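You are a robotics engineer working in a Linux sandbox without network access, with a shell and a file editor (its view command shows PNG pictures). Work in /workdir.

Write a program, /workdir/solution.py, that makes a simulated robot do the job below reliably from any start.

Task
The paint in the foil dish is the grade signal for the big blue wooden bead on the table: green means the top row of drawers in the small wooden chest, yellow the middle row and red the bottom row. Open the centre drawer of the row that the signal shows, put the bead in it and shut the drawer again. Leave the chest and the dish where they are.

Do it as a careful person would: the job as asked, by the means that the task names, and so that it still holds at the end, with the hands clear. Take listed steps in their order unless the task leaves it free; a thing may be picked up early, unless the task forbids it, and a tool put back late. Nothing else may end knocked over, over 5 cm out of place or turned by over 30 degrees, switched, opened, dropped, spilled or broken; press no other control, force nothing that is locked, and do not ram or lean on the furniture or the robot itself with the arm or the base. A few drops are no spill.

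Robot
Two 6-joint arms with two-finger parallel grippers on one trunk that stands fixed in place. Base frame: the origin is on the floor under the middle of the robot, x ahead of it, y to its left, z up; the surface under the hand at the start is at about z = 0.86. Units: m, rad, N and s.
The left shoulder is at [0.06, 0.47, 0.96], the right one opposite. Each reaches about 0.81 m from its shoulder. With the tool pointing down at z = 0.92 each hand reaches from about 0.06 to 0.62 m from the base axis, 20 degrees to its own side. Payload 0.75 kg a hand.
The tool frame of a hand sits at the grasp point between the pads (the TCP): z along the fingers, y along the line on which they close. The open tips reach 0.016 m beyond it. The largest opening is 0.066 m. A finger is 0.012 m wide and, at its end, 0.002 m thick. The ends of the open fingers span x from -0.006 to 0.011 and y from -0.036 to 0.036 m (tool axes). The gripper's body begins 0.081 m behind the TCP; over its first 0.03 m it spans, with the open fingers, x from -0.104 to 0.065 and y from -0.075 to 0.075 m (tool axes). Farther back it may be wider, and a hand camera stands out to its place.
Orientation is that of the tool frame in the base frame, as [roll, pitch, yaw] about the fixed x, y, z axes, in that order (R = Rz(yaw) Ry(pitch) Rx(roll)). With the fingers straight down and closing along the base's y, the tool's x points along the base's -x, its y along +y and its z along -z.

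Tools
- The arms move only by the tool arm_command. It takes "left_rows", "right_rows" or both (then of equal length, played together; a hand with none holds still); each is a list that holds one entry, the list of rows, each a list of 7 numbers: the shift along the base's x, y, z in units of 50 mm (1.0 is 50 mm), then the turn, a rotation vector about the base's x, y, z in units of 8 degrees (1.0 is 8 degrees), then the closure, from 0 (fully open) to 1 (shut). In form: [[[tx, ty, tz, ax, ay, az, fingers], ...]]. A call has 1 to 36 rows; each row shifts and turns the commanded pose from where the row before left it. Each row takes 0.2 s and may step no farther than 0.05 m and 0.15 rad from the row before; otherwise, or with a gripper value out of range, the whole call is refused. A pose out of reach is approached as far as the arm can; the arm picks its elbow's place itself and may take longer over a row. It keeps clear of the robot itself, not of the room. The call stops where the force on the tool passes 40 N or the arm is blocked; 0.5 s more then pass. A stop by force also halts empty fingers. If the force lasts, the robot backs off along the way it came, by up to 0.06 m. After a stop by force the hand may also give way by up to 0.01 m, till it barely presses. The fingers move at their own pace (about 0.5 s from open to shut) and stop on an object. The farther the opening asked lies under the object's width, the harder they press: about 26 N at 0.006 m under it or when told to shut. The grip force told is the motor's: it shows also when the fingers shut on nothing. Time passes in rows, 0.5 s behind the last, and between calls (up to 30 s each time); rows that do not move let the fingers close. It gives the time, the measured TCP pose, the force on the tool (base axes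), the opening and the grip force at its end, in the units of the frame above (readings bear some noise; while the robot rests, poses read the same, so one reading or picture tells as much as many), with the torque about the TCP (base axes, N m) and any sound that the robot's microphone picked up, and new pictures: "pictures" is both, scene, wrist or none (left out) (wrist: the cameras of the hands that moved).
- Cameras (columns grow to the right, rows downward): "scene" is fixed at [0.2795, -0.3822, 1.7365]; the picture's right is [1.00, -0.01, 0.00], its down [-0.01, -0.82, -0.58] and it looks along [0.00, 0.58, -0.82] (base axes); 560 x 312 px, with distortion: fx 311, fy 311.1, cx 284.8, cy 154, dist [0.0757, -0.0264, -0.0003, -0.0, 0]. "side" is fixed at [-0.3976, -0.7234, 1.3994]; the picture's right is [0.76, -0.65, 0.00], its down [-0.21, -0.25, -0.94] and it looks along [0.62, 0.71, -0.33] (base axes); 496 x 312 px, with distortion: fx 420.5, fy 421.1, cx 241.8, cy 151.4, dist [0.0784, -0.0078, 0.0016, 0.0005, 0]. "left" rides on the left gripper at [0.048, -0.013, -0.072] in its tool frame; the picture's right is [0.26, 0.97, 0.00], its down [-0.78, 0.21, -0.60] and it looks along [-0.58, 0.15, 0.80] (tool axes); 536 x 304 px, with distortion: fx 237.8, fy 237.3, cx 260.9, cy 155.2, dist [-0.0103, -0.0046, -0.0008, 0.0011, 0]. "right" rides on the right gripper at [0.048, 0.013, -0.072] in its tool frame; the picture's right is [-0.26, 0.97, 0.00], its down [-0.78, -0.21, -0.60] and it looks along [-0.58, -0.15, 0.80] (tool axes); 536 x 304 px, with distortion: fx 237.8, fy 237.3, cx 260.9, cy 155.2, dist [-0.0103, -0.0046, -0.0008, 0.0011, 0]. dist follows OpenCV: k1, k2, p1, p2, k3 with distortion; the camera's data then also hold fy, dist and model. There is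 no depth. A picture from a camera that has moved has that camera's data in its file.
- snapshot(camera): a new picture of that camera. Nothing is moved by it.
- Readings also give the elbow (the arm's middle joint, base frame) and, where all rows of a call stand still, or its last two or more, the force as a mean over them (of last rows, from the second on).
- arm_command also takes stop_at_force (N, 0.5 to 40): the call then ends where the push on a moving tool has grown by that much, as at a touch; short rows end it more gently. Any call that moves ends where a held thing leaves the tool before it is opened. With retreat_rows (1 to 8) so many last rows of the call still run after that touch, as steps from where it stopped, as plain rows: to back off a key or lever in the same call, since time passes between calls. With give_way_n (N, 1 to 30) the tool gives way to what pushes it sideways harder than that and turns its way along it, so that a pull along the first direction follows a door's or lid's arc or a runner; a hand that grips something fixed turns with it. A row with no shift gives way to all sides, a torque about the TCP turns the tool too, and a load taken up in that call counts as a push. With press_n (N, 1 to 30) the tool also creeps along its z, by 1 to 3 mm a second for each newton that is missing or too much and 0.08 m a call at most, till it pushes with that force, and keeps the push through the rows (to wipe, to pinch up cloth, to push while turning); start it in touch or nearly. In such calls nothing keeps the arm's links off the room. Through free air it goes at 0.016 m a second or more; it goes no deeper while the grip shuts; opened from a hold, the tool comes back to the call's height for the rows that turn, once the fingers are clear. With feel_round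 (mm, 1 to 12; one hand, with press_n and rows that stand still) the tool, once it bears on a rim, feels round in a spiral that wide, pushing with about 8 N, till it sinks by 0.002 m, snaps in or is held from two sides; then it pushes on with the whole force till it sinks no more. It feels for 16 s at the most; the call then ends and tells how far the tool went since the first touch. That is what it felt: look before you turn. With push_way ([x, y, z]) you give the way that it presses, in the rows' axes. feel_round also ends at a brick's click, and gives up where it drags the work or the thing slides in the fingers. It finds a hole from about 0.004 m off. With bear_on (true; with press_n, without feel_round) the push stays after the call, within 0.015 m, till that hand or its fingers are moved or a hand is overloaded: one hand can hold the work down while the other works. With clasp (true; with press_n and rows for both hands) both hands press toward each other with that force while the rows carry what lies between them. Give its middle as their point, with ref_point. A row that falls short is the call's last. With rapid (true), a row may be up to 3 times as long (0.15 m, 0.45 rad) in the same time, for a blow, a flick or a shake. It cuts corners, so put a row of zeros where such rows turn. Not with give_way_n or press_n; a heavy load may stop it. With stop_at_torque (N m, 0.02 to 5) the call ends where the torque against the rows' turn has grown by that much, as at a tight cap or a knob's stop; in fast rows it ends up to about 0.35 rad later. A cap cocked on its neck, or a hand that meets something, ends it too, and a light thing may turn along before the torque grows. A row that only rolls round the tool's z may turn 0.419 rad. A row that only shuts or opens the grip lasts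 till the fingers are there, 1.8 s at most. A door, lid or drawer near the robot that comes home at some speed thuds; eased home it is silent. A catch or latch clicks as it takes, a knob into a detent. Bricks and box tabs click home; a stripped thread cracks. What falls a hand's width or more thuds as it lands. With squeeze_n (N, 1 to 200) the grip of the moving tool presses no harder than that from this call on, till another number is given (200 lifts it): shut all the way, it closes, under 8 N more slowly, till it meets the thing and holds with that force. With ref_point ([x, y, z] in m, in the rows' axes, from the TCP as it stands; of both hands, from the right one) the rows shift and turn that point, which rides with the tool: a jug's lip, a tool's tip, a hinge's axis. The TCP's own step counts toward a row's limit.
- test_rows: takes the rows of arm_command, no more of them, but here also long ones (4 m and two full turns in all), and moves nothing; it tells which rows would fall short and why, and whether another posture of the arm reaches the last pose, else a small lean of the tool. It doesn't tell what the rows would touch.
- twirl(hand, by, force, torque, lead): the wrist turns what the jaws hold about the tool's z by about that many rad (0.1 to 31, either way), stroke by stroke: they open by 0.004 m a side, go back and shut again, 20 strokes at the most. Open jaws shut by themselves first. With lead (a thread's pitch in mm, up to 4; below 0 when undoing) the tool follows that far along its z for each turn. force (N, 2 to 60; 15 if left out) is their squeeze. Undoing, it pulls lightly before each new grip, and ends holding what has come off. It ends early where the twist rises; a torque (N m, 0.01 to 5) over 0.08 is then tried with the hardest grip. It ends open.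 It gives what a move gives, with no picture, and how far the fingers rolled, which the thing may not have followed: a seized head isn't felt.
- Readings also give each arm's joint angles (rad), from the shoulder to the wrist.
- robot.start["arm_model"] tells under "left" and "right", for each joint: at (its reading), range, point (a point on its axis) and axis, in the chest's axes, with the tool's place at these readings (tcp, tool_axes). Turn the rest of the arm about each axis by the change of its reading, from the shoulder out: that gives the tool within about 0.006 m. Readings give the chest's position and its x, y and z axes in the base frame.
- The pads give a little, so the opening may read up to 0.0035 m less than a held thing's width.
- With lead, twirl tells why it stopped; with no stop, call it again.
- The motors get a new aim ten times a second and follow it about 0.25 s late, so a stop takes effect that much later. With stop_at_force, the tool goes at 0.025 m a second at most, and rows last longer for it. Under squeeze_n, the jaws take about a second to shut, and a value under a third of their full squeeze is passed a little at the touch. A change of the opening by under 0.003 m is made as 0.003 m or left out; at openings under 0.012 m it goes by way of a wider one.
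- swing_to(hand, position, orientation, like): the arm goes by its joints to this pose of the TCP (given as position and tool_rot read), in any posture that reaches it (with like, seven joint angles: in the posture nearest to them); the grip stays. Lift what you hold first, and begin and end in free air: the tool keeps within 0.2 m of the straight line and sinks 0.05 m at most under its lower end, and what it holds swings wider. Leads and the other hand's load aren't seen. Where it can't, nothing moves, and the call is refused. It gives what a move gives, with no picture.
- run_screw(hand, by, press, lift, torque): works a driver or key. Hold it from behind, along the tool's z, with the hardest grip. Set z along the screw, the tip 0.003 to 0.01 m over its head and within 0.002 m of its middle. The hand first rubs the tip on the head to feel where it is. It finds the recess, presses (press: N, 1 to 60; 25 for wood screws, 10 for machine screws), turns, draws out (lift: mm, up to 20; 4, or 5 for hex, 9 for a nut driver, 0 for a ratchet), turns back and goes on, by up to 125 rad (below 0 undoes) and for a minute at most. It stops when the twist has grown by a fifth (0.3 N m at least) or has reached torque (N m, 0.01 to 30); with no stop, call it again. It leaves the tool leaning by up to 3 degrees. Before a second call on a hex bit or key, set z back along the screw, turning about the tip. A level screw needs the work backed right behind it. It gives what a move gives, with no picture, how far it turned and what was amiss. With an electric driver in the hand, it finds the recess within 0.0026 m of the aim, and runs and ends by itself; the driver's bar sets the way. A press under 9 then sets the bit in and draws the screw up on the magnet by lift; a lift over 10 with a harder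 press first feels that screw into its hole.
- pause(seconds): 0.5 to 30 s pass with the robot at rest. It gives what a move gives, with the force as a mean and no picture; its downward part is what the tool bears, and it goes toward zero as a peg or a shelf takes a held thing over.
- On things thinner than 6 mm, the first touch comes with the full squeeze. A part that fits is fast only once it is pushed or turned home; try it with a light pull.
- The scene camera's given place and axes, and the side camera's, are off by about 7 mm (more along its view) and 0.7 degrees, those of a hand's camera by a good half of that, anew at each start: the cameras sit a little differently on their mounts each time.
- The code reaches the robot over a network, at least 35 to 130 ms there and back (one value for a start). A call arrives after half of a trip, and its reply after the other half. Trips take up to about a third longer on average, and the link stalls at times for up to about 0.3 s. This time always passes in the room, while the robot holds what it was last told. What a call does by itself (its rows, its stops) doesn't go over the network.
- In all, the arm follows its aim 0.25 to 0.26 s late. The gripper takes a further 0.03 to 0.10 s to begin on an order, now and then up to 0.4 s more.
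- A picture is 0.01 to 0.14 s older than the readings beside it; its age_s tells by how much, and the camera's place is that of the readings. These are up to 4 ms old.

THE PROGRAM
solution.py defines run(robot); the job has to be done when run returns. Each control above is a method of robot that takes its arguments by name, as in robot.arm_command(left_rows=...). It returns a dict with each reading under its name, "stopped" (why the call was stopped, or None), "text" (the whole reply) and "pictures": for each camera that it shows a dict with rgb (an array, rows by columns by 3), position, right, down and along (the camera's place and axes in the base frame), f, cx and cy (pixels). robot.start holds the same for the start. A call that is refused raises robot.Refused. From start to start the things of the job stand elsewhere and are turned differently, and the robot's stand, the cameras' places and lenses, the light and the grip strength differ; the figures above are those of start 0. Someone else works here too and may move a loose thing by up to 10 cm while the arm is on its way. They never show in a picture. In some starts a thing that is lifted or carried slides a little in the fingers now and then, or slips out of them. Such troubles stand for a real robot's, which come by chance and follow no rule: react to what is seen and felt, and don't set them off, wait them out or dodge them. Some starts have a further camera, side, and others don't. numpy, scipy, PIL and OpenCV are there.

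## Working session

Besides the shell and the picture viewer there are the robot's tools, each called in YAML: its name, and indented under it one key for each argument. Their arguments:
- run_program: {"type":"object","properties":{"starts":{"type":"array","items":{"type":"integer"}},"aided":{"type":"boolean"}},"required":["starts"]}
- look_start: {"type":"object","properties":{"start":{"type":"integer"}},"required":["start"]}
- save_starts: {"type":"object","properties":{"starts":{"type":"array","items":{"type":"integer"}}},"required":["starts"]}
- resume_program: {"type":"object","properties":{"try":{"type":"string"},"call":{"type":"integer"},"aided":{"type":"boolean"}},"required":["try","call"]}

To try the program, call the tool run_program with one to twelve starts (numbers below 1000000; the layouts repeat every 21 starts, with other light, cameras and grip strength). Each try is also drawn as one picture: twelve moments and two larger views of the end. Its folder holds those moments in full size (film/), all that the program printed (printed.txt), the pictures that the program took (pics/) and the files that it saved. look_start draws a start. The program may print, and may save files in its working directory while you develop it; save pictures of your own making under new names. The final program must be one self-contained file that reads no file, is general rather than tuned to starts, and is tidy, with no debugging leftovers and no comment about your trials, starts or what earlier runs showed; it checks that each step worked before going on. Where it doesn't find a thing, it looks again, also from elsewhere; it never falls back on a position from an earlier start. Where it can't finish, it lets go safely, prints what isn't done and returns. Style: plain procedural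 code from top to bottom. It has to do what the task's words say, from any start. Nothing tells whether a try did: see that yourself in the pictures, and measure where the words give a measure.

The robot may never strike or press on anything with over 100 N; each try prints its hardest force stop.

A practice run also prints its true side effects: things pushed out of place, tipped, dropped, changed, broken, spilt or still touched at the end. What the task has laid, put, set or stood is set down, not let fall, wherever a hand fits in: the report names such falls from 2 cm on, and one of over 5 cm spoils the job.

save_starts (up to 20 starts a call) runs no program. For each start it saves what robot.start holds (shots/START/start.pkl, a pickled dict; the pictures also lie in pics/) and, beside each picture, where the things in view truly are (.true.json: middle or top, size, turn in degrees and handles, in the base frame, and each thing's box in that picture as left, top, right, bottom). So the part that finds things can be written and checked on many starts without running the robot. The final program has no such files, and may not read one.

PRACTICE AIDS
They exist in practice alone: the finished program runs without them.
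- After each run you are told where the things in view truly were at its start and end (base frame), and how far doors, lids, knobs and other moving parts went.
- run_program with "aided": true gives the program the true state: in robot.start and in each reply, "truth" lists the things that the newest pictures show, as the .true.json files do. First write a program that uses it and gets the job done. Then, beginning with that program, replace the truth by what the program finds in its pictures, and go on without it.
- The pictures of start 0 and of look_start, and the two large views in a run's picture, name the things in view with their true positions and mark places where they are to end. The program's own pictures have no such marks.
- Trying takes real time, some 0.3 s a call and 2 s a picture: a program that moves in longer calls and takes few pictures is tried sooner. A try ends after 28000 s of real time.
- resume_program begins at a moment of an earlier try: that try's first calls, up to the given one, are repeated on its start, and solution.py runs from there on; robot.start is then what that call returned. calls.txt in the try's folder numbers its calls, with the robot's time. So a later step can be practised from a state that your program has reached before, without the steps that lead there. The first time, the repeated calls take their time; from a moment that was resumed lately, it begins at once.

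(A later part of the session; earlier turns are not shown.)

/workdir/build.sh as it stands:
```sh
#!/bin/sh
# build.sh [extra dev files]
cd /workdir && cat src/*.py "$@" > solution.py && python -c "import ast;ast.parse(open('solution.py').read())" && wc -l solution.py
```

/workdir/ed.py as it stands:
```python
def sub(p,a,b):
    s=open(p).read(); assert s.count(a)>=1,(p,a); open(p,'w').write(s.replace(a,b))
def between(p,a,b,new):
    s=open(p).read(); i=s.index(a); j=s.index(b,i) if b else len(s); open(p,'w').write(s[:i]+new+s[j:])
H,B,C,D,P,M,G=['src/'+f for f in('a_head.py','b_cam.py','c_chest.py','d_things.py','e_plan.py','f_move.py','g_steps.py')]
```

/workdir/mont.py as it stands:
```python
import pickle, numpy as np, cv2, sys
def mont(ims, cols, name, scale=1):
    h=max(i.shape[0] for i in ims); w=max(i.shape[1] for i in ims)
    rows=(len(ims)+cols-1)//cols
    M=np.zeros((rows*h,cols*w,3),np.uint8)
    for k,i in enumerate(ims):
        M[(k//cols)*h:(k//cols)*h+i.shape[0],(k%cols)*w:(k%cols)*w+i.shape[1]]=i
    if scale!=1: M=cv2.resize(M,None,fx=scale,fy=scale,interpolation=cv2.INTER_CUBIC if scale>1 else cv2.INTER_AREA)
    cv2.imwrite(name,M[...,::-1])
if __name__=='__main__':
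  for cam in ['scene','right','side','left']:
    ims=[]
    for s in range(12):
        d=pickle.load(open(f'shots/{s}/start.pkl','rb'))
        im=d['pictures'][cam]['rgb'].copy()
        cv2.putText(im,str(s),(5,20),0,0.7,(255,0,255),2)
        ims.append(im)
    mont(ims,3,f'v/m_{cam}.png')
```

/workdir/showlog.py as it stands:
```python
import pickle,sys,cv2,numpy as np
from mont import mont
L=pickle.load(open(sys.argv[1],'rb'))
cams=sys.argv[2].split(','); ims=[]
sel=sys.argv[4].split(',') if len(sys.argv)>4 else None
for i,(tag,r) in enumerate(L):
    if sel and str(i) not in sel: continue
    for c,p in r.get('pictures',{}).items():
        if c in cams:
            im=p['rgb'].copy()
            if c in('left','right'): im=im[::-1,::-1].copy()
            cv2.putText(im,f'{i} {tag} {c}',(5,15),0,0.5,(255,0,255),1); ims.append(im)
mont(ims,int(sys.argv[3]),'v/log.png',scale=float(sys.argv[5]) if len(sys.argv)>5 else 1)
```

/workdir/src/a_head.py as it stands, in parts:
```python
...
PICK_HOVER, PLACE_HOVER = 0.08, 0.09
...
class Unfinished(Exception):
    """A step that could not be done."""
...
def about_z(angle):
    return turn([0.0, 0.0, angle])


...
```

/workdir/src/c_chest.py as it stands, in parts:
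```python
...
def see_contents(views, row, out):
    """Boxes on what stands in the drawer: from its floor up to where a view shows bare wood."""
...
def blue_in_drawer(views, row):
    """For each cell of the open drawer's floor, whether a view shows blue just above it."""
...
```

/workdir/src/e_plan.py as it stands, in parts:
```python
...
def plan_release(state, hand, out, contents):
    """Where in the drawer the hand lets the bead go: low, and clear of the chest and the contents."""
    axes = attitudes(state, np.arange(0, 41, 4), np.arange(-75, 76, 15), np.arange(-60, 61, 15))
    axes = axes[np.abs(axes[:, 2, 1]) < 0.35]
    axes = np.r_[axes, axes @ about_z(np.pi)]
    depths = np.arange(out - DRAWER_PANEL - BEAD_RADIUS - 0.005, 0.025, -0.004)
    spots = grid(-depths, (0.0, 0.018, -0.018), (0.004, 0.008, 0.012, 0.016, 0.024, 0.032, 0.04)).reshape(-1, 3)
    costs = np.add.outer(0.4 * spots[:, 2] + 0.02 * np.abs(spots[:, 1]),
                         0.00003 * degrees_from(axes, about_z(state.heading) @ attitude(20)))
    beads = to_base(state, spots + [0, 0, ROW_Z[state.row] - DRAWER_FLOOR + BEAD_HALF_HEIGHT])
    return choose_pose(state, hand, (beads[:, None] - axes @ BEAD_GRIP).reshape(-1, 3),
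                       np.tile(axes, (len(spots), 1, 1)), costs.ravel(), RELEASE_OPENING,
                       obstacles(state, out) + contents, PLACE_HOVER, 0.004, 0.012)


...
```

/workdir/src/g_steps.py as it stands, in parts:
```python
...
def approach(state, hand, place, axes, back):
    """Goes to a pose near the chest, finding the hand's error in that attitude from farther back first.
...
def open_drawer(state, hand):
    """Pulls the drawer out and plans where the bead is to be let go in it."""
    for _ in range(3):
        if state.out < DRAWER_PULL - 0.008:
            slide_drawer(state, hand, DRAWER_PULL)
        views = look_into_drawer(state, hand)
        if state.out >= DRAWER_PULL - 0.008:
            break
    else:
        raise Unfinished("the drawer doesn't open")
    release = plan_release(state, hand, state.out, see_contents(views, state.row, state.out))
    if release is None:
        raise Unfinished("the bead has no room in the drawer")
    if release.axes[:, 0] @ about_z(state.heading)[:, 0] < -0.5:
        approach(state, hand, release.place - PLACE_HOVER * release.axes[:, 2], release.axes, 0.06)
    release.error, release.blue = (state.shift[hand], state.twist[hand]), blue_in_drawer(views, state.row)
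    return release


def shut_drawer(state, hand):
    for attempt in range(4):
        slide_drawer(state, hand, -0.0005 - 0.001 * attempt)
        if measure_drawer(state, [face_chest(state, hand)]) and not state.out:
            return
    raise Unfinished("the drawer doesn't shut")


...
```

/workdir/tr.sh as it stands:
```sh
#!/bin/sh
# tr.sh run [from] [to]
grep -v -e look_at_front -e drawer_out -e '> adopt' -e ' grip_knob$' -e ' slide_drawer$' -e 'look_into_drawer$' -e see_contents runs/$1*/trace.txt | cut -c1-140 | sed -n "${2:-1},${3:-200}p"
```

run_program:
  starts: [4,8,10,11]
  aided: true

```text
start 4: the program ran to its end; ended at 144 s after 90 calls; force stops 0; side effects: none; picture: runs/009_start4/film.png
truly, at the start (base frame, m): blanks drawer middle [0.535, 0.04, 0.949], slid to 0.0 (shut 0.0, open 0.11); big bead middle [0.34, -0.16, 0.868], turned 180.0 degrees; badges drawer middle [0.535, -0.084, 1.013], slid to 0.0 (shut 0.0, open 0.11); pegs drawer middle [0.535, -0.084, 0.949], slid to 0.0 (shut 0.0, open 0.11); beads drawer middle [0.535, 0.04, 1.013], slid to 0.0 (shut 0.0, open 0.11); foil dish middle [0.35, -0.34, 0.872], turned 180.0 degrees; erasers drawer middle [0.535, -0.084, 0.885], slid to 0.0 (shut 0.0, open 0.11); glue stick cap middle [0.54, -0.32, 0.943], turned -90.0 degrees; small wooden chest middle [0.54, 0.04, 0.959], turned 180.0 degrees; pictures drawer middle [0.535, 0.164, 1.013], slid to 0.0 (shut 0.0, open 0.11); flower painting middle [0.555, 0.32, 0.86], turned -169.0 degrees; glue stick middle [0.54, -0.32, 0.904], turned -90.0 degrees; blunt pencil middle [0.558, -0.223, 0.864], turned -91.0 degrees; spools drawer middle [0.535, 0.04, 0.885], slid to 0.0 (shut 0.0, open 0.11); buttons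 drawer middle [0.535, 0.164, 0.949], slid to 0.0 (shut 0.0, open 0.11); blunt pencil middle [0.578, -0.191, 0.864], turned -97.0 degrees
truly, at the end (base frame, m): blanks drawer middle [0.535, 0.039, 0.949], slid to 0.0 (shut 0.0, open 0.11); big bead middle [0.516, 0.039, 0.943], turned -47.0 degrees; foil dish middle [0.35, -0.34, 0.872], turned 180.0 degrees; glue stick cap middle [0.54, -0.32, 0.943], turned -90.0 degrees; rubber stamp middle [0.54, -0.42, 0.899], turned -102.0 degrees; glue stick middle [0.54, -0.32, 0.904], turned -90.0 degrees; pictures drawer middle [0.535, 0.163, 1.013], slid to 0.0 (shut 0.0, open 0.11); flower painting middle [0.555, 0.32, 0.86], turned -169.0 degrees; buttons drawer middle [0.535, 0.163, 0.949], slid to 0.0 (shut 0.0, open 0.11)
truly, parts that move: blanks drawer slides from 0 (shut) to 110 (open) mm: 0 at the start, 0 to 102.8 on the way, 0 at the end; badges drawer slides from 0 (shut) to 110 (open) mm: 0 at the start, 0 to 0 on the way, 0 at the end; pegs drawer slides from 0 (shut) to 110 (open) mm: 0 at the start, 0 to 0 on the way, 0 at the end; beads drawer slides from 0 (shut) to 110 (open) mm: 0 at the start, 0 to 0 on the way, 0 at the end; erasers drawer slides from 0 (shut) to 110 (open) mm: 0 at the start, 0 to 0 on the way, 0 at the end; pictures drawer slides from 0 (shut) to 110 (open) mm: 0 at the start, 0 to 0 on the way, 0 at the end; spools drawer slides from 0 (shut) to 110 (open) mm: 0 at the start, 0 to 0 on the way, 0 at the end; buttons drawer slides from 0 (shut) to 110 (open) mm: 0 at the start, 0 to 0 on the way, 0 at the end
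The paint is yellow.
The bead is in its drawer and the drawer is shut.
calls 91 time 143.6 cpu 26

start 8: the program ran to its end; ended at 146 s after 91 calls; force stops 0; side effects: none; picture: runs/009_start8/film.png
truly, at the start (base frame, m): blanks drawer middle [0.535, 0.04, 0.949], slid to 0.0 (shut 0.0, open 0.11); big bead middle [0.34, -0.16, 0.868], turned 180.0 degrees; beads drawer middle [0.535, 0.04, 1.013], slid to 0.0 (shut 0.0, open 0.11); pictures drawer middle [0.535, 0.164, 1.013], slid to 0.0 (shut 0.0, open 0.11); badges drawer middle [0.535, -0.084, 1.013], slid to 0.0 (shut 0.0, open 0.11); buttons drawer middle [0.535, 0.164, 0.949], slid to 0.0 (shut 0.0, open 0.11); small wooden chest middle [0.54, 0.04, 0.959], turned 180.0 degrees; pegs drawer middle [0.535, -0.084, 0.949], slid to 0.0 (shut 0.0, open 0.11); foil dish middle [0.35, -0.34, 0.872], turned 180.0 degrees; spools drawer middle [0.535, 0.04, 0.885], slid to 0.0 (shut 0.0, open 0.11); corks drawer middle [0.535, 0.164, 0.885], slid to 0.0 (shut 0.0, open 0.11); erasers drawer middle [0.535, -0.084, 0.885], slid to 0.0 (shut 0.0, open 0.11); glue stick cap middle [0.54, -0.32, 0.943], turned -90.0 degrees; glue stick middle [0.54, -0.32, 0.904], turned -90.0 degrees; blunt pencil middle [0.558, -0.223, 0.864], turned -91.0 degrees; blunt pencil middle [0.578, -0.191, 0.864], turned -97.0 degrees
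truly, at the end (base frame, m): blanks drawer middle [0.537, 0.038, 0.949], slid to 0.0 (shut 0.0, open 0.11); foil dish middle [0.35, -0.34, 0.872], turned 180.0 degrees; glue stick cap middle [0.54, -0.32, 0.943], turned -90.0 degrees; rubber stamp middle [0.54, -0.42, 0.899], turned -102.0 degrees; glue stick middle [0.54, -0.32, 0.904], turned -90.0 degrees; pictures drawer middle [0.536, 0.162, 1.013], slid to 0.0 (shut 0.0, open 0.11); buttons drawer middle [0.536, 0.162, 0.949], slid to 0.0 (shut 0.0, open 0.11); flower painting middle [0.555, 0.32, 0.86], turned -169.0 degrees; wooden plaque middle [0.56, -0.54, 0.864], turned 180.0 degrees
truly, parts that move: blanks drawer slides from 0 (shut) to 110 (open) mm: 0 at the start, 0 to 103 on the way, 0 at the end; beads drawer slides from 0 (shut) to 110 (open) mm: 0 at the start, 0 to 0 on the way, 0 at the end; pictures drawer slides from 0 (shut) to 110 (open) mm: 0 at the start, 0 to 0 on the way, 0 at the end; badges drawer slides from 0 (shut) to 110 (open) mm: 0 at the start, 0 to 0 on the way, 0 at the end; buttons drawer slides from 0 (shut) to 110 (open) mm: 0 at the start, 0 to 0 on the way, 0 at the end; pegs drawer slides from 0 (shut) to 110 (open) mm: 0 at the start, 0 to 0 on the way, 0 at the end; spools drawer slides from 0 (shut) to 110 (open) mm: 0 at the start, 0 to 0 on the way, 0 at the end; corks drawer slides from 0 (shut) to 110 (open) mm: 0 at the start, 0 to 0 on the way, 0 at the end
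The paint is yellow.
The bead is in its drawer and the drawer is shut.
calls 92 time 145.8 cpu 28

start 10: the program ran to its end; ended at 138 s after 87 calls; force stops 0; side effects: none; picture: runs/009_start10/film.png
truly, at the start (base frame, m): blanks drawer middle [0.535, 0.04, 0.949], slid to 0.0 (shut 0.0, open 0.11); big bead middle [0.34, -0.16, 0.868], turned 180.0 degrees; pictures drawer middle [0.535, 0.164, 1.013], slid to 0.0 (shut 0.0, open 0.11); beads drawer middle [0.535, 0.04, 1.013], slid to 0.0 (shut 0.0, open 0.11); badges drawer middle [0.535, -0.084, 1.013], slid to 0.0 (shut 0.0, open 0.11); buttons drawer middle [0.535, 0.164, 0.949], slid to 0.0 (shut 0.0, open 0.11); small wooden chest middle [0.54, 0.04, 0.959], turned 180.0 degrees; pegs drawer middle [0.535, -0.084, 0.949], slid to 0.0 (shut 0.0, open 0.11); foil dish middle [0.35, -0.34, 0.872], turned 180.0 degrees; corks drawer middle [0.535, 0.164, 0.885], slid to 0.0 (shut 0.0, open 0.11); spools drawer middle [0.535, 0.04, 0.885], slid to 0.0 (shut 0.0, open 0.11); erasers drawer middle [0.535, -0.084, 0.885], slid to 0.0 (shut 0.0, open 0.11); glue stick cap middle [0.54, -0.32, 0.943], turned -90.0 degrees; glue stick middle [0.54, -0.32, 0.904], turned -90.0 degrees; blunt pencil middle [0.558, -0.223, 0.864], turned -91.0 degrees
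truly, at the end (base frame, m): blanks drawer middle [0.535, 0.039, 0.949], slid to 0.0 (shut 0.0, open 0.11); big bead middle [0.513, 0.039, 0.945], turned -62.0 degrees; foil dish middle [0.35, -0.34, 0.872], turned 180.0 degrees; glue stick cap middle [0.54, -0.32, 0.943], turned -90.0 degrees; rubber stamp middle [0.54, -0.42, 0.899], turned -102.0 degrees; glue stick middle [0.54, -0.32, 0.904], turned -90.0 degrees; pictures drawer middle [0.535, 0.163, 1.013], slid to 0.0 (shut 0.0, open 0.11); flower painting middle [0.555, 0.32, 0.86], turned -169.0 degrees; buttons drawer middle [0.535, 0.163, 0.949], slid to 0.0 (shut 0.0, open 0.11); wooden plaque middle [0.56, -0.54, 0.864], turned 180.0 degrees
truly, parts that move: blanks drawer slides from 0 (shut) to 110 (open) mm: 0 at the start, 0 to 103.5 on the way, 0 at the end; pictures drawer slides from 0 (shut) to 110 (open) mm: 0 at the start, 0 to 0 on the way, 0 at the end; beads drawer slides from 0 (shut) to 110 (open) mm: 0 at the start, 0 to 0 on the way, 0 at the end; badges drawer slides from 0 (shut) to 110 (open) mm: 0 at the start, 0 to 0 on the way, 0 at the end; buttons drawer slides from 0 (shut) to 110 (open) mm: 0 at the start, 0 to 0 on the way, 0 at the end; pegs drawer slides from 0 (shut) to 110 (open) mm: 0 at the start, 0 to 0 on the way, 0 at the end; corks drawer slides from 0 (shut) to 110 (open) mm: 0 at the start, 0 to 0 on the way, 0 at the end; spools drawer slides from 0 (shut) to 110 (open) mm: 0 at the start, 0 to 0 on the way, 0 at the end
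The paint is yellow.
The bead is in its drawer and the drawer is shut.
calls 88 time 137.6 cpu 25

start 11: the program ran to its end; ended at 149 s after 92 calls; force stops 0; side effects: none; picture: runs/009_start11/film.png
truly, at the start (base frame, m): blanks drawer middle [0.535, 0.04, 0.949], slid to 0.0 (shut 0.0, open 0.11); big bead middle [0.34, -0.16, 0.868], turned 180.0 degrees; badges drawer middle [0.535, -0.084, 1.013], slid to 0.0 (shut 0.0, open 0.11); pictures drawer middle [0.535, 0.164, 1.013], slid to 0.0 (shut 0.0, open 0.11); beads drawer middle [0.535, 0.04, 1.013], slid to 0.0 (shut 0.0, open 0.11); pegs drawer middle [0.535, -0.084, 0.949], slid to 0.0 (shut 0.0, open 0.11); buttons drawer middle [0.535, 0.164, 0.949], slid to 0.0 (shut 0.0, open 0.11); small wooden chest middle [0.54, 0.04, 0.959], turned 180.0 degrees; foil dish middle [0.35, -0.34, 0.872], turned 180.0 degrees; erasers drawer middle [0.535, -0.084, 0.885], slid to 0.0 (shut 0.0, open 0.11); corks drawer middle [0.535, 0.164, 0.885], slid to 0.0 (shut 0.0, open 0.11); spools drawer middle [0.535, 0.04, 0.885], slid to 0.0 (shut 0.0, open 0.11); glue stick cap middle [0.54, -0.32, 0.943], turned -90.0 degrees; blunt pencil middle [0.558, -0.223, 0.864], turned -91.0 degrees; glue stick middle [0.54, -0.32, 0.904], turned -90.0 degrees; blunt pencil middle [0.578, -0.191, 0.864], turned -97.0 degrees
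truly, at the end (base frame, m): blanks drawer middle [0.535, 0.04, 0.949], slid to 0.0 (shut 0.0, open 0.11); big bead middle [0.54, 0.037, 0.943], turned -134.0 degrees; foil dish middle [0.35, -0.34, 0.872], turned 180.0 degrees; glue stick cap middle [0.54, -0.32, 0.943], turned -90.0 degrees; rubber stamp middle [0.54, -0.42, 0.899], turned -102.0 degrees; glue stick middle [0.54, -0.32, 0.904], turned -90.0 degrees; pictures drawer middle [0.535, 0.164, 1.013], slid to 0.0 (shut 0.0, open 0.11); flower painting middle [0.555, 0.32, 0.86], turned -169.0 degrees; buttons drawer middle [0.535, 0.164, 0.949], slid to 0.0 (shut 0.0, open 0.11); wooden plaque middle [0.56, -0.54, 0.864], turned 180.0 degrees
truly, parts that move: blanks drawer slides from 0 (shut) to 110 (open) mm: 0 at the start, 0 to 103.3 on the way, 0 at the end; badges drawer slides from 0 (shut) to 110 (open) mm: 0 at the start, 0 to 0 on the way, 0 at the end; pictures drawer slides from 0 (shut) to 110 (open) mm: 0 at the start, 0 to 0 on the way, 0 at the end; beads drawer slides from 0 (shut) to 110 (open) mm: 0 at the start, 0 to 0 on the way, 0 at the end; pegs drawer slides from 0 (shut) to 110 (open) mm: 0 at the start, 0 to 0 on the way, 0 at the end; buttons drawer slides from 0 (shut) to 110 (open) mm: 0 at the start, 0 to 0 on the way, 0 at the end; erasers drawer slides from 0 (shut) to 110 (open) mm: 0 at the start, 0 to 0 on the way, 0 at the end; corks drawer slides from 0 (shut) to 110 (open) mm: 0 at the start, 0 to 0 on the way, 0 at the end
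The paint is yellow.
The bead is in its drawer and the drawer is shut.
calls 93 time 148.9 cpu 28
```

```bash
cd /workdir; for s in 4 8 10 11; do echo "== $s"; ./tr.sh 009_start$s 6; done;  python showlog.py runs/009_start8/log.pkl left 3 | tail -1; grep -h look_at_front runs/009*/trace.txt | awk '{print $4,$5,$6}' | tr '\n' ' '
```

```text
== 4
 12 -> face_chest chest [456.   10.9 860. ] -4.1
 12 open_drawer
 20     -> grip_knob True w 0.017 heading -0.3
 29   -> slide_drawer out 102.7
 33   -> plan_release left at [-28.   0.  99.] lean 28 toward -0 yaw -0 score 5.1
 37 pick_bead
 40   -> sight_bead True [ 316.3 -194.9  868. ] shiftz 6.7 in tool [  8.  -47.7  81.8]
 41 -> pick_bead False w 0.0457 left at [-106.1 -172.1    8. ] lean 45 toward -30 yaw -30 score 9.6
 41 pick_bead
 43   -> sight_bead True [ 321.3 -192.6  868. ] shiftz 6.4 in tool [-13.2   8.1  79. ]
 46   -> sight_bead True [ 321.8 -190.6  868. ] shiftz 5.5 in tool [ 4.9  0.7 47.3]
 49   -> sight_bead True [ 322.2 -189.8  868. ] shiftz 5.1 in tool [ 3.1  0.4 19.4]
 52   -> sight_bead True [ 321.3 -189.1  868. ] shiftz 4.1 in tool [ 4.4 -0.1 10.5]
 54 -> pick_bead True w 0.0185 left at [-138.8 -206.4    8. ] lean 42 toward -60 yaw -60 score 15.3
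 54 set_down
 56   -> settle miss 3.6 lead [ 1.7  2.9 22.2] F [-1.5, 3.0, -8.9]
 65 -> set_down True
 65 bead_in_drawer
 68        TRUE big bead [414.  39. 943.] -47.0 180
 70 -> bead_in_drawer True
 70 shut_drawer
 78     -> grip_knob True w 0.017 heading 0.5
 87   -> slide_drawer out -0.6
 87   face_chest
 89        TRUE big bead [516.  39. 943.] -47.0 180
 89        TRUE small wooden chest [540.  39. 959.] -180.0 0
 89   -> face_chest chest [456.   10.9 860. ] 0.5
== 8
 12 -> face_chest chest [472.7  48.6 860. ] 0.9
 12 open_drawer
 21     -> grip_knob True w 0.0167 heading 0.1
 30   -> slide_drawer out 102.7
 34   -> plan_release left at [-28.3   0.   91. ] lean 20 toward 0 yaw 0 score 8.1
 38 pick_bead
 41   -> sight_bead True [ 348.7 -151.8  868. ] shiftz 4.2 in tool [ 9.9 13.9 84.4]
 42 -> pick_bead False w 0.0456 left at [-124.2 -219.6    8. ] lean 39 toward -50 yaw -50 score 20.0
 42 pick_bead
 44   -> sight_bead True [ 348.9 -152.6  868. ] shiftz 3.4 in tool [ 0.5  2.8 98.8]
 47   -> sight_bead True [ 348.1 -152.5  868. ] shiftz 3.1 in tool [ 3.5 -0.5 46. ]
 50   -> sight_bead True [ 347.8 -152.1  868. ] shiftz 2.8 in tool [ 4.1 -0.2 19.9]
 52   -> sight_bead True [ 347.7 -152.3  868. ] shiftz 2.8 in tool [ 3.5  0.2 12. ]
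 54 -> pick_bead True w 0.0183 left at [-124.4 -200.2    8. ] lean 33 toward -50 yaw -50 score 21.9
 54 set_down
 55   -> settle miss 4.5 lead [ 3.6 -1.3  2.3] F [6.9, -11.8, 7.7]
 63 -> set_down True
 63 bead_in_drawer
 66        TRUE big bead [436.  40. 943.] -130.0 0
 68 -> bead_in_drawer True
 68 shut_drawer
 77     -> grip_knob True w 0.0167 heading 0.9
 88   -> slide_drawer out -0.9
 88   face_chest
 90        TRUE big bead [541.  39. 943.] -130.0 0
 90        TRUE small wooden chest [542.  38. 959.] -180.0 0
 90   -> face_chest chest [472.7  48.6 860. ] 0.9
== 10
 12 -> face_chest chest [462.9  29.5 860. ] -2.3
 12 open_drawer
 20     -> grip_knob True w 0.0171 heading 0.2
 30   -> slide_drawer out 104.0
 34   -> plan_release left at [-28.8  -0.   95. ] lean 24 toward 0 yaw 0 score 7.1
 38 pick_bead
 41   -> sight_bead True [ 339.2 -172.   868. ] shiftz 2.1 in tool [ 1.9 -9.2 92.4]
 44   -> sight_bead True [ 337.7 -171.7  868. ] shiftz 1.3 in tool [ 4.2 -0.9 46. ]
 47   -> sight_bead True [ 337.5 -171.3  868. ] shiftz 1.0 in tool [ 3.4  0.8 19.7]
 49   -> sight_bead True [ 337.4 -171.1  868. ] shiftz 0.8 in tool [ 3.8 -0.5 11.8]
 51 -> pick_bead True w 0.0186 left at [-119.7 -197.1    8. ] lean 42 toward -40 yaw -40 score 15.6
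 51 set_down
 61 -> set_down True
 61 bead_in_drawer
 64        TRUE big bead [409.  40. 945.] -61.0 124
 66 -> bead_in_drawer True
 66 shut_drawer
 75     -> grip_knob True w 0.0171 heading 0.4
 84   -> slide_drawer out 0.0
 84   face_chest
 86        TRUE big bead [513.  39. 945.] -62.0 120
 86        TRUE small wooden chest [540.  39. 959.] -180.0 0
 86   -> face_chest chest [462.9  29.5 860. ] 0.4
== 11
 12 -> face_chest chest [464.8  34.2 860. ] -1.1
 12 open_drawer
 21     -> grip_knob True w 0.0169 heading 0.3
 30   -> slide_drawer out 103.6
 34   -> plan_release left at [-28.5   0.   87. ] lean 20 toward 0 yaw 0 score 6.3
 38 pick_bead
 41   -> sight_bead True [ 338.4 -162.1  868. ] shiftz 2.8 in tool [ 1.2  5.3 90.8]
 43   -> settle miss 4.4 lead [ 4.7 -4.8  4.3] F [-10.5, 25.1, -1.9]
 44   -> sight_bead True [ 338.  -162.2  868. ] shiftz 2.6 in tool [ 7.2  0.6 48.3]
 48   -> settle miss 6.4 lead [ 4.9 -4.8  7.7] F [3.9, -11.9, 4.5]
 49   -> sight_bead True [ 337.5 -161.4  868. ] shiftz 2.0 in tool [-1.5 -0.8 13.1]
 52   -> sight_bead True [ 337.2 -161.3  868. ] shiftz 1.8 in tool [ 4.6 -0.4 10.9]
 54 -> pick_bead True w 0.0184 left at [-129.9 -200.4    8. ] lean 36 toward -50 yaw -50 score 21.0
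 54 set_down
 55   -> settle miss 4.3 lead [ 2.5 -3.2 -1.3] F [3.5, -7.9, 6.4]
 65 -> set_down True
 65 bead_in_drawer
 68        TRUE big bead [437.  37. 943.] -134.0 0
 70 -> bead_in_drawer True
 70 shut_drawer
 80     -> grip_knob True w 0.0169 heading 0.2
 89   -> slide_drawer out -0.2
 89   face_chest
 91        TRUE big bead [540.  37. 943.] -134.0 0
 91   -> face_chest chest [464.8  34.2 860. ] 0.2
8 (188, 86) 7 (162, 146) 6 (139, 96) 3 (70, 43) 4 (82, 34) 5 (96, 61) 5 (133, 45) 2 (70, 43) 5 (86, 34) 5 (128, 78) 4 (104, 88) 6 (149, 59) 7 (194, 75) 6 (157, 150) 4 (129, 92) 4 (73, 38) 2 (66, 34) 4 (70, 49) 5 (121, 34) 4 (71, 37) 2 (64, 35) 5 (128, 83) 4 (107, 78) 6 (168, 71) 7 (190, 44) 6 (158, 130) 5 (133, 95) 5 (103, 39) 3 (66, 31) 5 (88, 49) 5 (123, 36) 4 (74, 38) 3 (63, 29) 5 (129, 67) 4 (105, 72) 8 (152, 40) 7 (198, 87) 7 (164, 136) 5 (137, 100) 3 (72, 45) 3 (74, 35) 2 (54, 55) 5 (133, 41) 2 (69, 35) 3 (72, 37) 6 (126, 74) 4 (101, 89) 6 (156, 64) 
```

```bash
cd /workdir; python - <<'E'
from ed import *
between(G,'    release = plan_release(state, hand, state.out, see_contents(views','def shut_drawer','''    blue = blue_in_drawer(views, state.row)
    release = plan_release(state, hand, state.out, see_contents(views, state.row, state.out))
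    if release and release.axes[:, 0] @ about_z(state.heading)[:, 0] < -0.5:
        views += approach(state, hand, release.place - PLACE_HOVER * release.axes[:, 2], release.axes, 0.06)[:2]
        release = plan_release(state, hand, state.out, see_contents(views, state.row, state.out))
    if release is None:
        raise Unfinished("the bead has no room in the drawer")
    release.error, release.blue = (state.shift[hand], state.twist[hand]), blue
    return release


''')
sub(P,'(0.004, 0.008, 0.012, 0.016, 0.024, 0.032, 0.04)','(0.003, 0.006, 0.01, 0.015, 0.022, 0.03, 0.04)')
sub(P,'0.4 * spots[:, 2]','0.6 * spots[:, 2]')
E
./build.sh dbg.py
```

```text
1249 solution.py
```

run_program:
  starts: [12,13,14,15,16,17]
  aided: true

```text
start 12: the program ran to its end; ended at 163 s after 95 calls; force stops 0; side effects: none; picture: runs/010_start12/film.png
truly, at the start (base frame, m): blanks drawer middle [0.535, 0.04, 0.949], slid to 0.0 (shut 0.0, open 0.11); big bead middle [0.34, -0.16, 0.868], turned -180.0 degrees; pictures drawer middle [0.535, 0.164, 1.013], slid to 0.0 (shut 0.0, open 0.11); beads drawer middle [0.535, 0.04, 1.013], slid to 0.0 (shut 0.0, open 0.11); badges drawer middle [0.535, -0.084, 1.013], slid to 0.0 (shut 0.0, open 0.11); buttons drawer middle [0.535, 0.164, 0.949], slid to 0.0 (shut 0.0, open 0.11); small wooden chest middle [0.54, 0.04, 0.959], turned -180.0 degrees; pegs drawer middle [0.535, -0.084, 0.949], slid to 0.0 (shut 0.0, open 0.11); foil dish middle [0.35, -0.34, 0.872], turned -180.0 degrees; corks drawer middle [0.535, 0.164, 0.885], slid to 0.0 (shut 0.0, open 0.11); spools drawer middle [0.535, 0.04, 0.885], slid to 0.0 (shut 0.0, open 0.11); glue stick cap middle [0.54, -0.32, 0.943], turned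 -90.0 degrees; erasers drawer middle [0.535, -0.084, 0.885], slid to 0.0 (shut 0.0, open 0.11); glue stick middle [0.54, -0.32, 0.904], turned -90.0 degrees; blunt pencil middle [0.558, -0.222, 0.864], turned -91.0 degrees; blunt pencil middle [0.578, -0.191, 0.864], turned -97.0 degrees
truly, at the end (base frame, m): blanks drawer middle [0.535, 0.04, 0.949], slid to 0.0 (shut 0.0, open 0.11); big bead middle [0.54, 0.039, 0.943], turned -133.0 degrees; foil dish middle [0.35, -0.34, 0.872], turned -180.0 degrees; glue stick cap middle [0.54, -0.32, 0.943], turned -90.0 degrees; rubber stamp middle [0.54, -0.42, 0.899], turned -102.0 degrees; glue stick middle [0.54, -0.32, 0.904], turned -90.0 degrees; pictures drawer middle [0.535, 0.164, 1.013], slid to 0.0 (shut 0.0, open 0.11); buttons drawer middle [0.535, 0.164, 0.949], slid to 0.0 (shut 0.0, open 0.11); flower painting middle [0.555, 0.32, 0.86], turned -169.0 degrees; wooden plaque middle [0.56, -0.54, 0.864], turned -180.0 degrees
truly, parts that move: blanks drawer slides from 0 (shut) to 110 (open) mm: 0 at the start, 0 to 102.3 on the way, 0 at the end; pictures drawer slides from 0 (shut) to 110 (open) mm: 0 at the start, 0 to 0 on the way, 0 at the end; beads drawer slides from 0 (shut) to 110 (open) mm: 0 at the start, 0 to 0 on the way, 0 at the end; badges drawer slides from 0 (shut) to 110 (open) mm: 0 at the start, 0 to 0 on the way, 0 at the end; buttons drawer slides from 0 (shut) to 110 (open) mm: 0 at the start, 0 to 0 on the way, 0 at the end; pegs drawer slides from 0 (shut) to 110 (open) mm: 0 at the start, 0 to 0 on the way, 0 at the end; corks drawer slides from 0 (shut) to 110 (open) mm: 0 at the start, 0 to 0 on the way, 0 at the end; spools drawer slides from 0 (shut) to 110 (open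) mm: 0 at the start, 0 to 0 on the way, 0 at the end
The paint is yellow.
The bead is in its drawer and the drawer is shut.
calls 96 time 163.3 cpu 43

start 13: the program ran to its end; ended at 455 s after 266 calls; force stops 0; side effects: none; picture: runs/010_start13/film.png
truly, at the start (base frame, m): blanks drawer middle [0.535, 0.04, 0.949], slid to 0.0 (shut 0.0, open 0.11); big bead middle [0.34, -0.16, 0.868], turned 180.0 degrees; beads drawer middle [0.535, 0.04, 1.013], slid to 0.0 (shut 0.0, open 0.11); pictures drawer middle [0.535, 0.164, 1.013], slid to 0.0 (shut 0.0, open 0.11); badges drawer middle [0.535, -0.084, 1.013], slid to 0.0 (shut 0.0, open 0.11); buttons drawer middle [0.535, 0.164, 0.949], slid to 0.0 (shut 0.0, open 0.11); pegs drawer middle [0.535, -0.084, 0.949], slid to 0.0 (shut 0.0, open 0.11); small wooden chest middle [0.54, 0.04, 0.959], turned 180.0 degrees; spools drawer middle [0.535, 0.04, 0.885], slid to 0.0 (shut 0.0, open 0.11); corks drawer middle [0.535, 0.164, 0.885], slid to 0.0 (shut 0.0, open 0.11); foil dish middle [0.35, -0.34, 0.872], turned 180.0 degrees; erasers drawer middle [0.535, -0.084, 0.885], slid to 0.0 (shut 0.0, open 0.11); glue stick cap middle [0.54, -0.32, 0.943], turned -90.0 degrees; blunt pencil middle [0.558, -0.223, 0.864], turned -91.0 degrees; glue stick middle [0.54, -0.32, 0.904], turned -90.0 degrees; blunt pencil middle [0.578, -0.191, 0.864], turned -97.0 degrees
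truly, at the end (base frame, m): blanks drawer middle [0.537, 0.04, 0.949], slid to 0.0 (shut 0.0, open 0.11); big bead middle [0.543, 0.139, 0.943], turned -154.0 degrees; pictures drawer middle [0.539, 0.164, 1.013], slid to 0.0 (shut 0.0, open 0.11); beads drawer middle [0.537, 0.04, 1.013], slid to 0.0 (shut 0.0, open 0.11); foil dish middle [0.35, -0.34, 0.872], turned 180.0 degrees; buttons drawer middle [0.539, 0.164, 0.949], slid to 0.0 (shut 0.0, open 0.11); small wooden chest middle [0.542, 0.04, 0.959], turned 179.0 degrees; badges drawer middle [0.536, -0.084, 1.013], slid to 0.0 (shut 0.0, open 0.11); corks drawer middle [0.539, 0.164, 0.885], slid to 0.0 (shut 0.0, open 0.11); glue stick cap middle [0.54, -0.32, 0.943], turned -90.0 degrees; spools drawer middle [0.537, 0.04, 0.885], slid to 0.0 (shut 0.0, open 0.11); pegs drawer middle [0.536, -0.084, 0.949], slid to 0.0 (shut 0.0, open 0.11); rubber stamp middle [0.54, -0.42, 0.899], turned -102.0 degrees; glue stick middle [0.54, -0.32, 0.904], turned -90.0 degrees; erasers drawer middle [0.536, -0.084, 0.885], slid to 0.0 (shut 0.0, open 0.11); flower painting middle [0.555, 0.32, 0.86], turned -169.0 degrees
truly, parts that move: blanks drawer slides from 0 (shut) to 110 (open) mm: 0 at the start, 0 to 0 on the way, 0 at the end; beads drawer slides from 0 (shut) to 110 (open) mm: 0 at the start, 0 to 0 on the way, 0 at the end; pictures drawer slides from 0 (shut) to 110 (open) mm: 0 at the start, 0 to 0 on the way, 0 at the end; badges drawer slides from 0 (shut) to 110 (open) mm: 0 at the start, 0 to 0 on the way, 0 at the end; buttons drawer slides from 0 (shut) to 110 (open) mm: 0 at the start, 0 to 103.8 on the way, 0 at the end; pegs drawer slides from 0 (shut) to 110 (open) mm: 0 at the start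, 0 to 0 on the way, 0 at the end; spools drawer slides from 0 (shut) to 110 (open) mm: 0 at the start, 0 to 0 on the way, 0 at the end; corks drawer slides from 0 (shut) to 110 (open) mm: 0 at the start, 0 to 0 on the way, 0 at the end
The paint is yellow.
Trouble: the chest's front can't be made out.
Trouble: the chest's front can't be made out.
Trouble: the drawer doesn't shut.
While clearing the hands: the drawer doesn't shut.
Not done: the drawer is not shut.
calls 267 time 454.6 cpu 139

start 14: the program ran to its end; ended at 166 s after 91 calls; force stops 0; side effects: none; picture: runs/010_start14/film.png
truly, at the start (base frame, m): blanks drawer middle [0.535, 0.04, 0.949], slid to 0.0 (shut 0.0, open 0.11); big bead middle [0.34, -0.16, 0.868], turned 180.0 degrees; badges drawer middle [0.535, -0.084, 1.013], slid to 0.0 (shut 0.0, open 0.11); pictures drawer middle [0.535, 0.164, 1.013], slid to 0.0 (shut 0.0, open 0.11); beads drawer middle [0.535, 0.04, 1.013], slid to 0.0 (shut 0.0, open 0.11); pegs drawer middle [0.535, -0.084, 0.949], slid to 0.0 (shut 0.0, open 0.11); buttons drawer middle [0.535, 0.164, 0.949], slid to 0.0 (shut 0.0, open 0.11); small wooden chest middle [0.54, 0.04, 0.959], turned 180.0 degrees; foil dish middle [0.35, -0.34, 0.872], turned 180.0 degrees; erasers drawer middle [0.535, -0.084, 0.885], slid to 0.0 (shut 0.0, open 0.11); corks drawer middle [0.535, 0.164, 0.885], slid to 0.0 (shut 0.0, open 0.11); spools drawer middle [0.535, 0.04, 0.885], slid to 0.0 (shut 0.0, open 0.11); glue stick cap middle [0.54, -0.32, 0.943], turned -90.0 degrees; glue stick middle [0.54, -0.32, 0.904], turned -90.0 degrees; blunt pencil middle [0.558, -0.223, 0.864], turned -91.0 degrees; blunt pencil middle [0.578, -0.191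, 0.864], turned -97.0 degrees
truly, at the end (base frame, m): blanks drawer middle [0.536, 0.038, 0.949], slid to 0.0 (shut 0.0, open 0.11); big bead middle [0.54, 0.036, 0.943], turned -133.0 degrees; foil dish middle [0.35, -0.34, 0.872], turned 180.0 degrees; glue stick cap middle [0.54, -0.32, 0.943], turned -90.0 degrees; rubber stamp middle [0.54, -0.42, 0.899], turned -102.0 degrees; glue stick middle [0.54, -0.32, 0.904], turned -90.0 degrees; pictures drawer middle [0.535, 0.162, 1.013], slid to 0.0 (shut 0.0, open 0.11); buttons drawer middle [0.535, 0.162, 0.949], slid to 0.0 (shut 0.0, open 0.11); flower painting middle [0.555, 0.32, 0.86], turned -169.0 degrees; wooden plaque middle [0.56, -0.54, 0.864], turned 180.0 degrees
truly, parts that move: blanks drawer slides from 0 (shut) to 110 (open) mm: 0 at the start, 0 to 103.5 on the way, 0 at the end; badges drawer slides from 0 (shut) to 110 (open) mm: 0 at the start, 0 to 0 on the way, 0 at the end; pictures drawer slides from 0 (shut) to 110 (open) mm: 0 at the start, 0 to 0 on the way, 0 at the end; beads drawer slides from 0 (shut) to 110 (open) mm: 0 at the start, 0 to 0 on the way, 0 at the end; pegs drawer slides from 0 (shut) to 110 (open) mm: 0 at the start, 0 to 0 on the way, 0 at the end; buttons drawer slides from 0 (shut) to 110 (open) mm: 0 at the start, 0 to 0 on the way, 0 at the end; erasers drawer slides from 0 (shut) to 110 (open) mm: 0 at the start, 0 to 0 on the way, 0 at the end; corks drawer slides from 0 (shut) to 110 (open) mm: 0 at the start, 0 to 0 on the way, 0 at the end
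The paint is yellow.
The bead is in its drawer and the drawer is shut.
calls 92 time 166.3 cpu 43

start 15: the program ran to its end; ended at 173 s after 100 calls; force stops 0; side effects: none; picture: runs/010_start15/film.png
truly, at the start (base frame, m): blanks drawer middle [0.535, 0.04, 0.949], slid to 0.0 (shut 0.0, open 0.11); big bead middle [0.34, -0.16, 0.868], turned 180.0 degrees; badges drawer middle [0.535, -0.084, 1.013], slid to 0.0 (shut 0.0, open 0.11); pegs drawer middle [0.535, -0.084, 0.949], slid to 0.0 (shut 0.0, open 0.11); beads drawer middle [0.535, 0.04, 1.013], slid to 0.0 (shut 0.0, open 0.11); foil dish middle [0.35, -0.34, 0.872], turned 180.0 degrees; small wooden chest middle [0.54, 0.04, 0.959], turned 180.0 degrees; erasers drawer middle [0.535, -0.084, 0.885], slid to 0.0 (shut 0.0, open 0.11); glue stick cap middle [0.54, -0.32, 0.943], turned -90.0 degrees; pictures drawer middle [0.535, 0.164, 1.013], slid to 0.0 (shut 0.0, open 0.11); flower painting middle [0.555, 0.32, 0.86], turned -169.0 degrees; spools drawer middle [0.535, 0.04, 0.885], slid to 0.0 (shut 0.0, open 0.11); glue stick middle [0.54, -0.32, 0.904], turned -90.0 degrees; blunt pencil middle [0.558, -0.223, 0.864], turned -91.0 degrees; buttons drawer middle [0.535, 0.164, 0.949], slid to 0.0 (shut 0.0, open 0.11); blunt pencil middle [0.578, -0.191, 0.864], turned -97.0 degrees
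truly, at the end (base frame, m): blanks drawer middle [0.535, 0.039, 0.949], slid to 0.0 (shut 0.0, open 0.11); big bead middle [0.535, 0.039, 0.943], turned -129.0 degrees; foil dish middle [0.35, -0.34, 0.872], turned 180.0 degrees; glue stick cap middle [0.54, -0.32, 0.943], turned -90.0 degrees; rubber stamp middle [0.54, -0.42, 0.899], turned -102.0 degrees; glue stick middle [0.54, -0.32, 0.904], turned -90.0 degrees; pictures drawer middle [0.535, 0.163, 1.013], slid to 0.0 (shut 0.0, open 0.11); buttons drawer middle [0.535, 0.163, 0.949], slid to 0.0 (shut 0.0, open 0.11); flower painting middle [0.555, 0.32, 0.86], turned -169.0 degrees; wooden plaque middle [0.56, -0.54, 0.864], turned 180.0 degrees
truly, parts that move: blanks drawer slides from 0 (shut) to 110 (open) mm: 0 at the start, 0 to 102.1 on the way, 0 at the end; badges drawer slides from 0 (shut) to 110 (open) mm: 0 at the start, 0 to 0 on the way, 0 at the end; pegs drawer slides from 0 (shut) to 110 (open) mm: 0 at the start, 0 to 0 on the way, 0 at the end; beads drawer slides from 0 (shut) to 110 (open) mm: 0 at the start, 0 to 0 on the way, 0 at the end; erasers drawer slides from 0 (shut) to 110 (open) mm: 0 at the start, 0 to 0 on the way, 0 at the end; pictures drawer slides from 0 (shut) to 110 (open) mm: 0 at the start, 0 to 0 on the way, 0 at the end; spools drawer slides from 0 (shut) to 110 (open) mm: 0 at the start, 0 to 0 on the way, 0 at the end; buttons drawer slides from 0 (shut) to 110 (open) mm: 0 at the start, 0 to 0 on the way, 0 at the end
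The paint is yellow.
The bead is in its drawer and the drawer is shut.
calls 101 time 173.4 cpu 43

start 16: the program ran to its end; ended at 162 s after 96 calls; force stops 0; side effects: none; picture: runs/010_start16/film.png
truly, at the start (base frame, m): blanks drawer middle [0.535, 0.04, 0.949], slid to 0.0 (shut 0.0, open 0.11); big bead middle [0.34, -0.16, 0.868], turned 180.0 degrees; badges drawer middle [0.535, -0.084, 1.013], slid to 0.0 (shut 0.0, open 0.11); pictures drawer middle [0.535, 0.164, 1.013], slid to 0.0 (shut 0.0, open 0.11); beads drawer middle [0.535, 0.04, 1.013], slid to 0.0 (shut 0.0, open 0.11); pegs drawer middle [0.535, -0.084, 0.949], slid to 0.0 (shut 0.0, open 0.11); buttons drawer middle [0.535, 0.164, 0.949], slid to 0.0 (shut 0.0, open 0.11); small wooden chest middle [0.54, 0.04, 0.959], turned 180.0 degrees; foil dish middle [0.35, -0.34, 0.872], turned 180.0 degrees; erasers drawer middle [0.535, -0.084, 0.885], slid to 0.0 (shut 0.0, open 0.11); corks drawer middle [0.535, 0.164, 0.885], slid to 0.0 (shut 0.0, open 0.11); spools drawer middle [0.535, 0.04, 0.885], slid to 0.0 (shut 0.0, open 0.11); glue stick cap middle [0.54, -0.32, 0.943], turned -90.0 degrees; blunt pencil middle [0.558, -0.223, 0.864], turned -91.0 degrees; glue stick middle [0.54, -0.32, 0.904], turned -90.0 degrees; blunt pencil middle [0.578, -0.191, 0.864], turned -97.0 degrees
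truly, at the end (base frame, m): blanks drawer middle [0.536, 0.039, 0.949], slid to 0.0 (shut 0.0, open 0.11); big bead middle [0.48, 0.033, 0.945], turned -169.0 degrees; foil dish middle [0.35, -0.34, 0.872], turned 180.0 degrees; glue stick cap middle [0.54, -0.32, 0.943], turned -90.0 degrees; rubber stamp middle [0.54, -0.42, 0.899], turned -102.0 degrees; glue stick middle [0.54, -0.32, 0.904], turned -90.0 degrees; pictures drawer middle [0.535, 0.163, 1.013], slid to 0.0 (shut 0.0, open 0.11); buttons drawer middle [0.535, 0.163, 0.949], slid to 0.0 (shut 0.0, open 0.11); flower painting middle [0.555, 0.32, 0.86], turned -169.0 degrees
truly, parts that move: blanks drawer slides from 0 (shut) to 110 (open) mm: 0 at the start, 0 to 103.3 on the way, 0 at the end; badges drawer slides from 0 (shut) to 110 (open) mm: 0 at the start, 0 to 0 on the way, 0 at the end; pictures drawer slides from 0 (shut) to 110 (open) mm: 0 at the start, 0 to 0 on the way, 0 at the end; beads drawer slides from 0 (shut) to 110 (open) mm: 0 at the start, 0 to 0 on the way, 0 at the end; pegs drawer slides from 0 (shut) to 110 (open) mm: 0 at the start, 0 to 0 on the way, 0 at the end; buttons drawer slides from 0 (shut) to 110 (open) mm: 0 at the start, 0 to 0 on the way, 0 at the end; erasers drawer slides from 0 (shut) to 110 (open) mm: 0 at the start, 0 to 0 on the way, 0 at the end; corks drawer slides from 0 (shut) to 110 (open) mm: 0 at the start, 0 to 0 on the way, 0 at the end
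The paint is yellow.
The bead is in its drawer and the drawer is shut.
calls 97 time 162.3 cpu 39

start 17: the program ran to its end; ended at 165 s after 91 calls; force stops 0; side effects: none; picture: runs/010_start17/film.png
truly, at the start (base frame, m): blanks drawer middle [0.535, 0.04, 0.949], slid to 0.0 (shut 0.0, open 0.11); big bead middle [0.34, -0.16, 0.868], turned 180.0 degrees; badges drawer middle [0.535, -0.084, 1.013], slid to 0.0 (shut 0.0, open 0.11); beads drawer middle [0.535, 0.04, 1.013], slid to 0.0 (shut 0.0, open 0.11); pegs drawer middle [0.535, -0.084, 0.949], slid to 0.0 (shut 0.0, open 0.11); small wooden chest middle [0.54, 0.04, 0.959], turned 180.0 degrees; foil dish middle [0.35, -0.34, 0.872], turned 180.0 degrees; erasers drawer middle [0.535, -0.084, 0.885], slid to 0.0 (shut 0.0, open 0.11); glue stick cap middle [0.54, -0.32, 0.943], turned -90.0 degrees; pictures drawer middle [0.535, 0.164, 1.013], slid to 0.0 (shut 0.0, open 0.11); spools drawer middle [0.535, 0.04, 0.885], slid to 0.0 (shut 0.0, open 0.11); flower painting middle [0.555, 0.32, 0.86], turned -169.0 degrees; blunt pencil middle [0.558, -0.223, 0.864], turned -91.0 degrees; glue stick middle [0.54, -0.32, 0.904], turned -90.0 degrees; blunt pencil middle [0.578, -0.191, 0.864], turned -97.0 degrees; buttons drawer middle [0.535, 0.164, 0.949], slid to 0.0 (shut 0.0, open 0.11)
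truly, at the end (base frame, m): blanks drawer middle [0.535, 0.039, 0.949], slid to 0.0 (shut 0.0, open 0.11); big bead middle [0.542, 0.038, 0.943], turned -129.0 degrees; foil dish middle [0.35, -0.34, 0.872], turned 180.0 degrees; glue stick cap middle [0.54, -0.32, 0.943], turned -90.0 degrees; rubber stamp middle [0.54, -0.42, 0.899], turned -102.0 degrees; glue stick middle [0.54, -0.32, 0.904], turned -90.0 degrees; pictures drawer middle [0.535, 0.163, 1.013], slid to 0.0 (shut 0.0, open 0.11); buttons drawer middle [0.535, 0.163, 0.949], slid to 0.0 (shut 0.0, open 0.11); flower painting middle [0.555, 0.32, 0.86], turned -169.0 degrees; wooden plaque middle [0.56, -0.54, 0.864], turned 180.0 degrees
truly, parts that move: blanks drawer slides from 0 (shut) to 110 (open) mm: 0 at the start, 0 to 104.7 on the way, 0 at the end; badges drawer slides from 0 (shut) to 110 (open) mm: 0 at the start, 0 to 0 on the way, 0 at the end; beads drawer slides from 0 (shut) to 110 (open) mm: 0 at the start, 0 to 0 on the way, 0 at the end; pegs drawer slides from 0 (shut) to 110 (open) mm: 0 at the start, 0 to 0 on the way, 0 at the end; erasers drawer slides from 0 (shut) to 110 (open) mm: 0 at the start, 0 to 0 on the way, 0 at the end; pictures drawer slides from 0 (shut) to 110 (open) mm: 0 at the start, 0 to 0 on the way, 0 at the end; spools drawer slides from 0 (shut) to 110 (open) mm: 0 at the start, 0 to 0 on the way, 0 at the end; buttons drawer slides from 0 (shut) to 110 (open) mm: 0 at the start, 0 to 0 on the way, 0 at the end
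The paint is yellow.
The bead is in its drawer and the drawer is shut.
calls 92 time 164.5 cpu 47
```

```bash
cd /workdir; head -40 runs/010_start13/trace.txt | cut -c1-130; python showlog.py runs/010_start13/log.pkl left,right,scene,side 3 0,2,5,12,14,16 0.9
```

```text
  0 survey
 10 -> survey chest [478.7  93.2 860. ] -18.0 dish [ 352. -358.  870.] bead [ 344.2 -171.8  868. ]
 10 -> plan_release left at [-48.  -0.  89.] lean 16 toward -18 yaw -18 score 8.3
 10 face_chest
 12   -> look_at_front 6 (165, 61)
 14   -> look_at_front 5 (136, 48)
 16   -> look_at_front 5 (126, 36)
 18   -> look_at_front 6 (143, 50)
 18 -> face_chest chest [463.2 171.8 860. ] 1.6
 18 clear_hands
 19 -> plan_release left at [-48.   0.  89.] lean 16 toward 2 yaw 2 score 8.3
 19 face_chest
 21   -> look_at_front 5 (139, 57)
 23   -> look_at_front 6 (140, 50)
 23   -> adopt shift [-1.4 -2.   0.9] twist [-3.4  2.5 -0. ]
 23 -> face_chest chest [465.  171.8 860. ] 1.5
 23 open_drawer
 23   slide_drawer
 23     grip_knob
 25       -> look_at_front 5 (127, 99)
 25       -> adopt shift [-4.1 -3.8 -2.1] twist [-3.8  2.4  0.1]
 27       -> look_at_front 4 (108, 73)
 27       -> adopt shift [-3.7 -4.9 -1.6] twist [-4.1  2.1 -0.3]
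 27       -> adopt shift [-3.8 -5.8 -1.6] twist [-4.   2.1  0.6]
 32     -> grip_knob True w 0.0168 heading 0.5
 41   -> slide_drawer out 103.6
 41   look_into_drawer
 43     -> look_at_front 0 None
 45     -> look_at_front 0 None
 47     -> look_at_front 0 None
 47 clear_hands
 48 -> plan_release left at [-48.   0.  89.] lean 16 toward 1 yaw 1 score 8.3
 48 face_chest
 50   -> look_at_front 4 (82, 38)
 50   -> adopt shift [-3.9 -5.5  0.9] twist [-3.5  2.4  0.6]
 50 -> face_chest chest [466.4 172.3 860. ] 0.9
 50 open_drawer
 50   look_into_drawer
 52     -> look_at_front 0 None
 54     -> look_at_front 0 None
```

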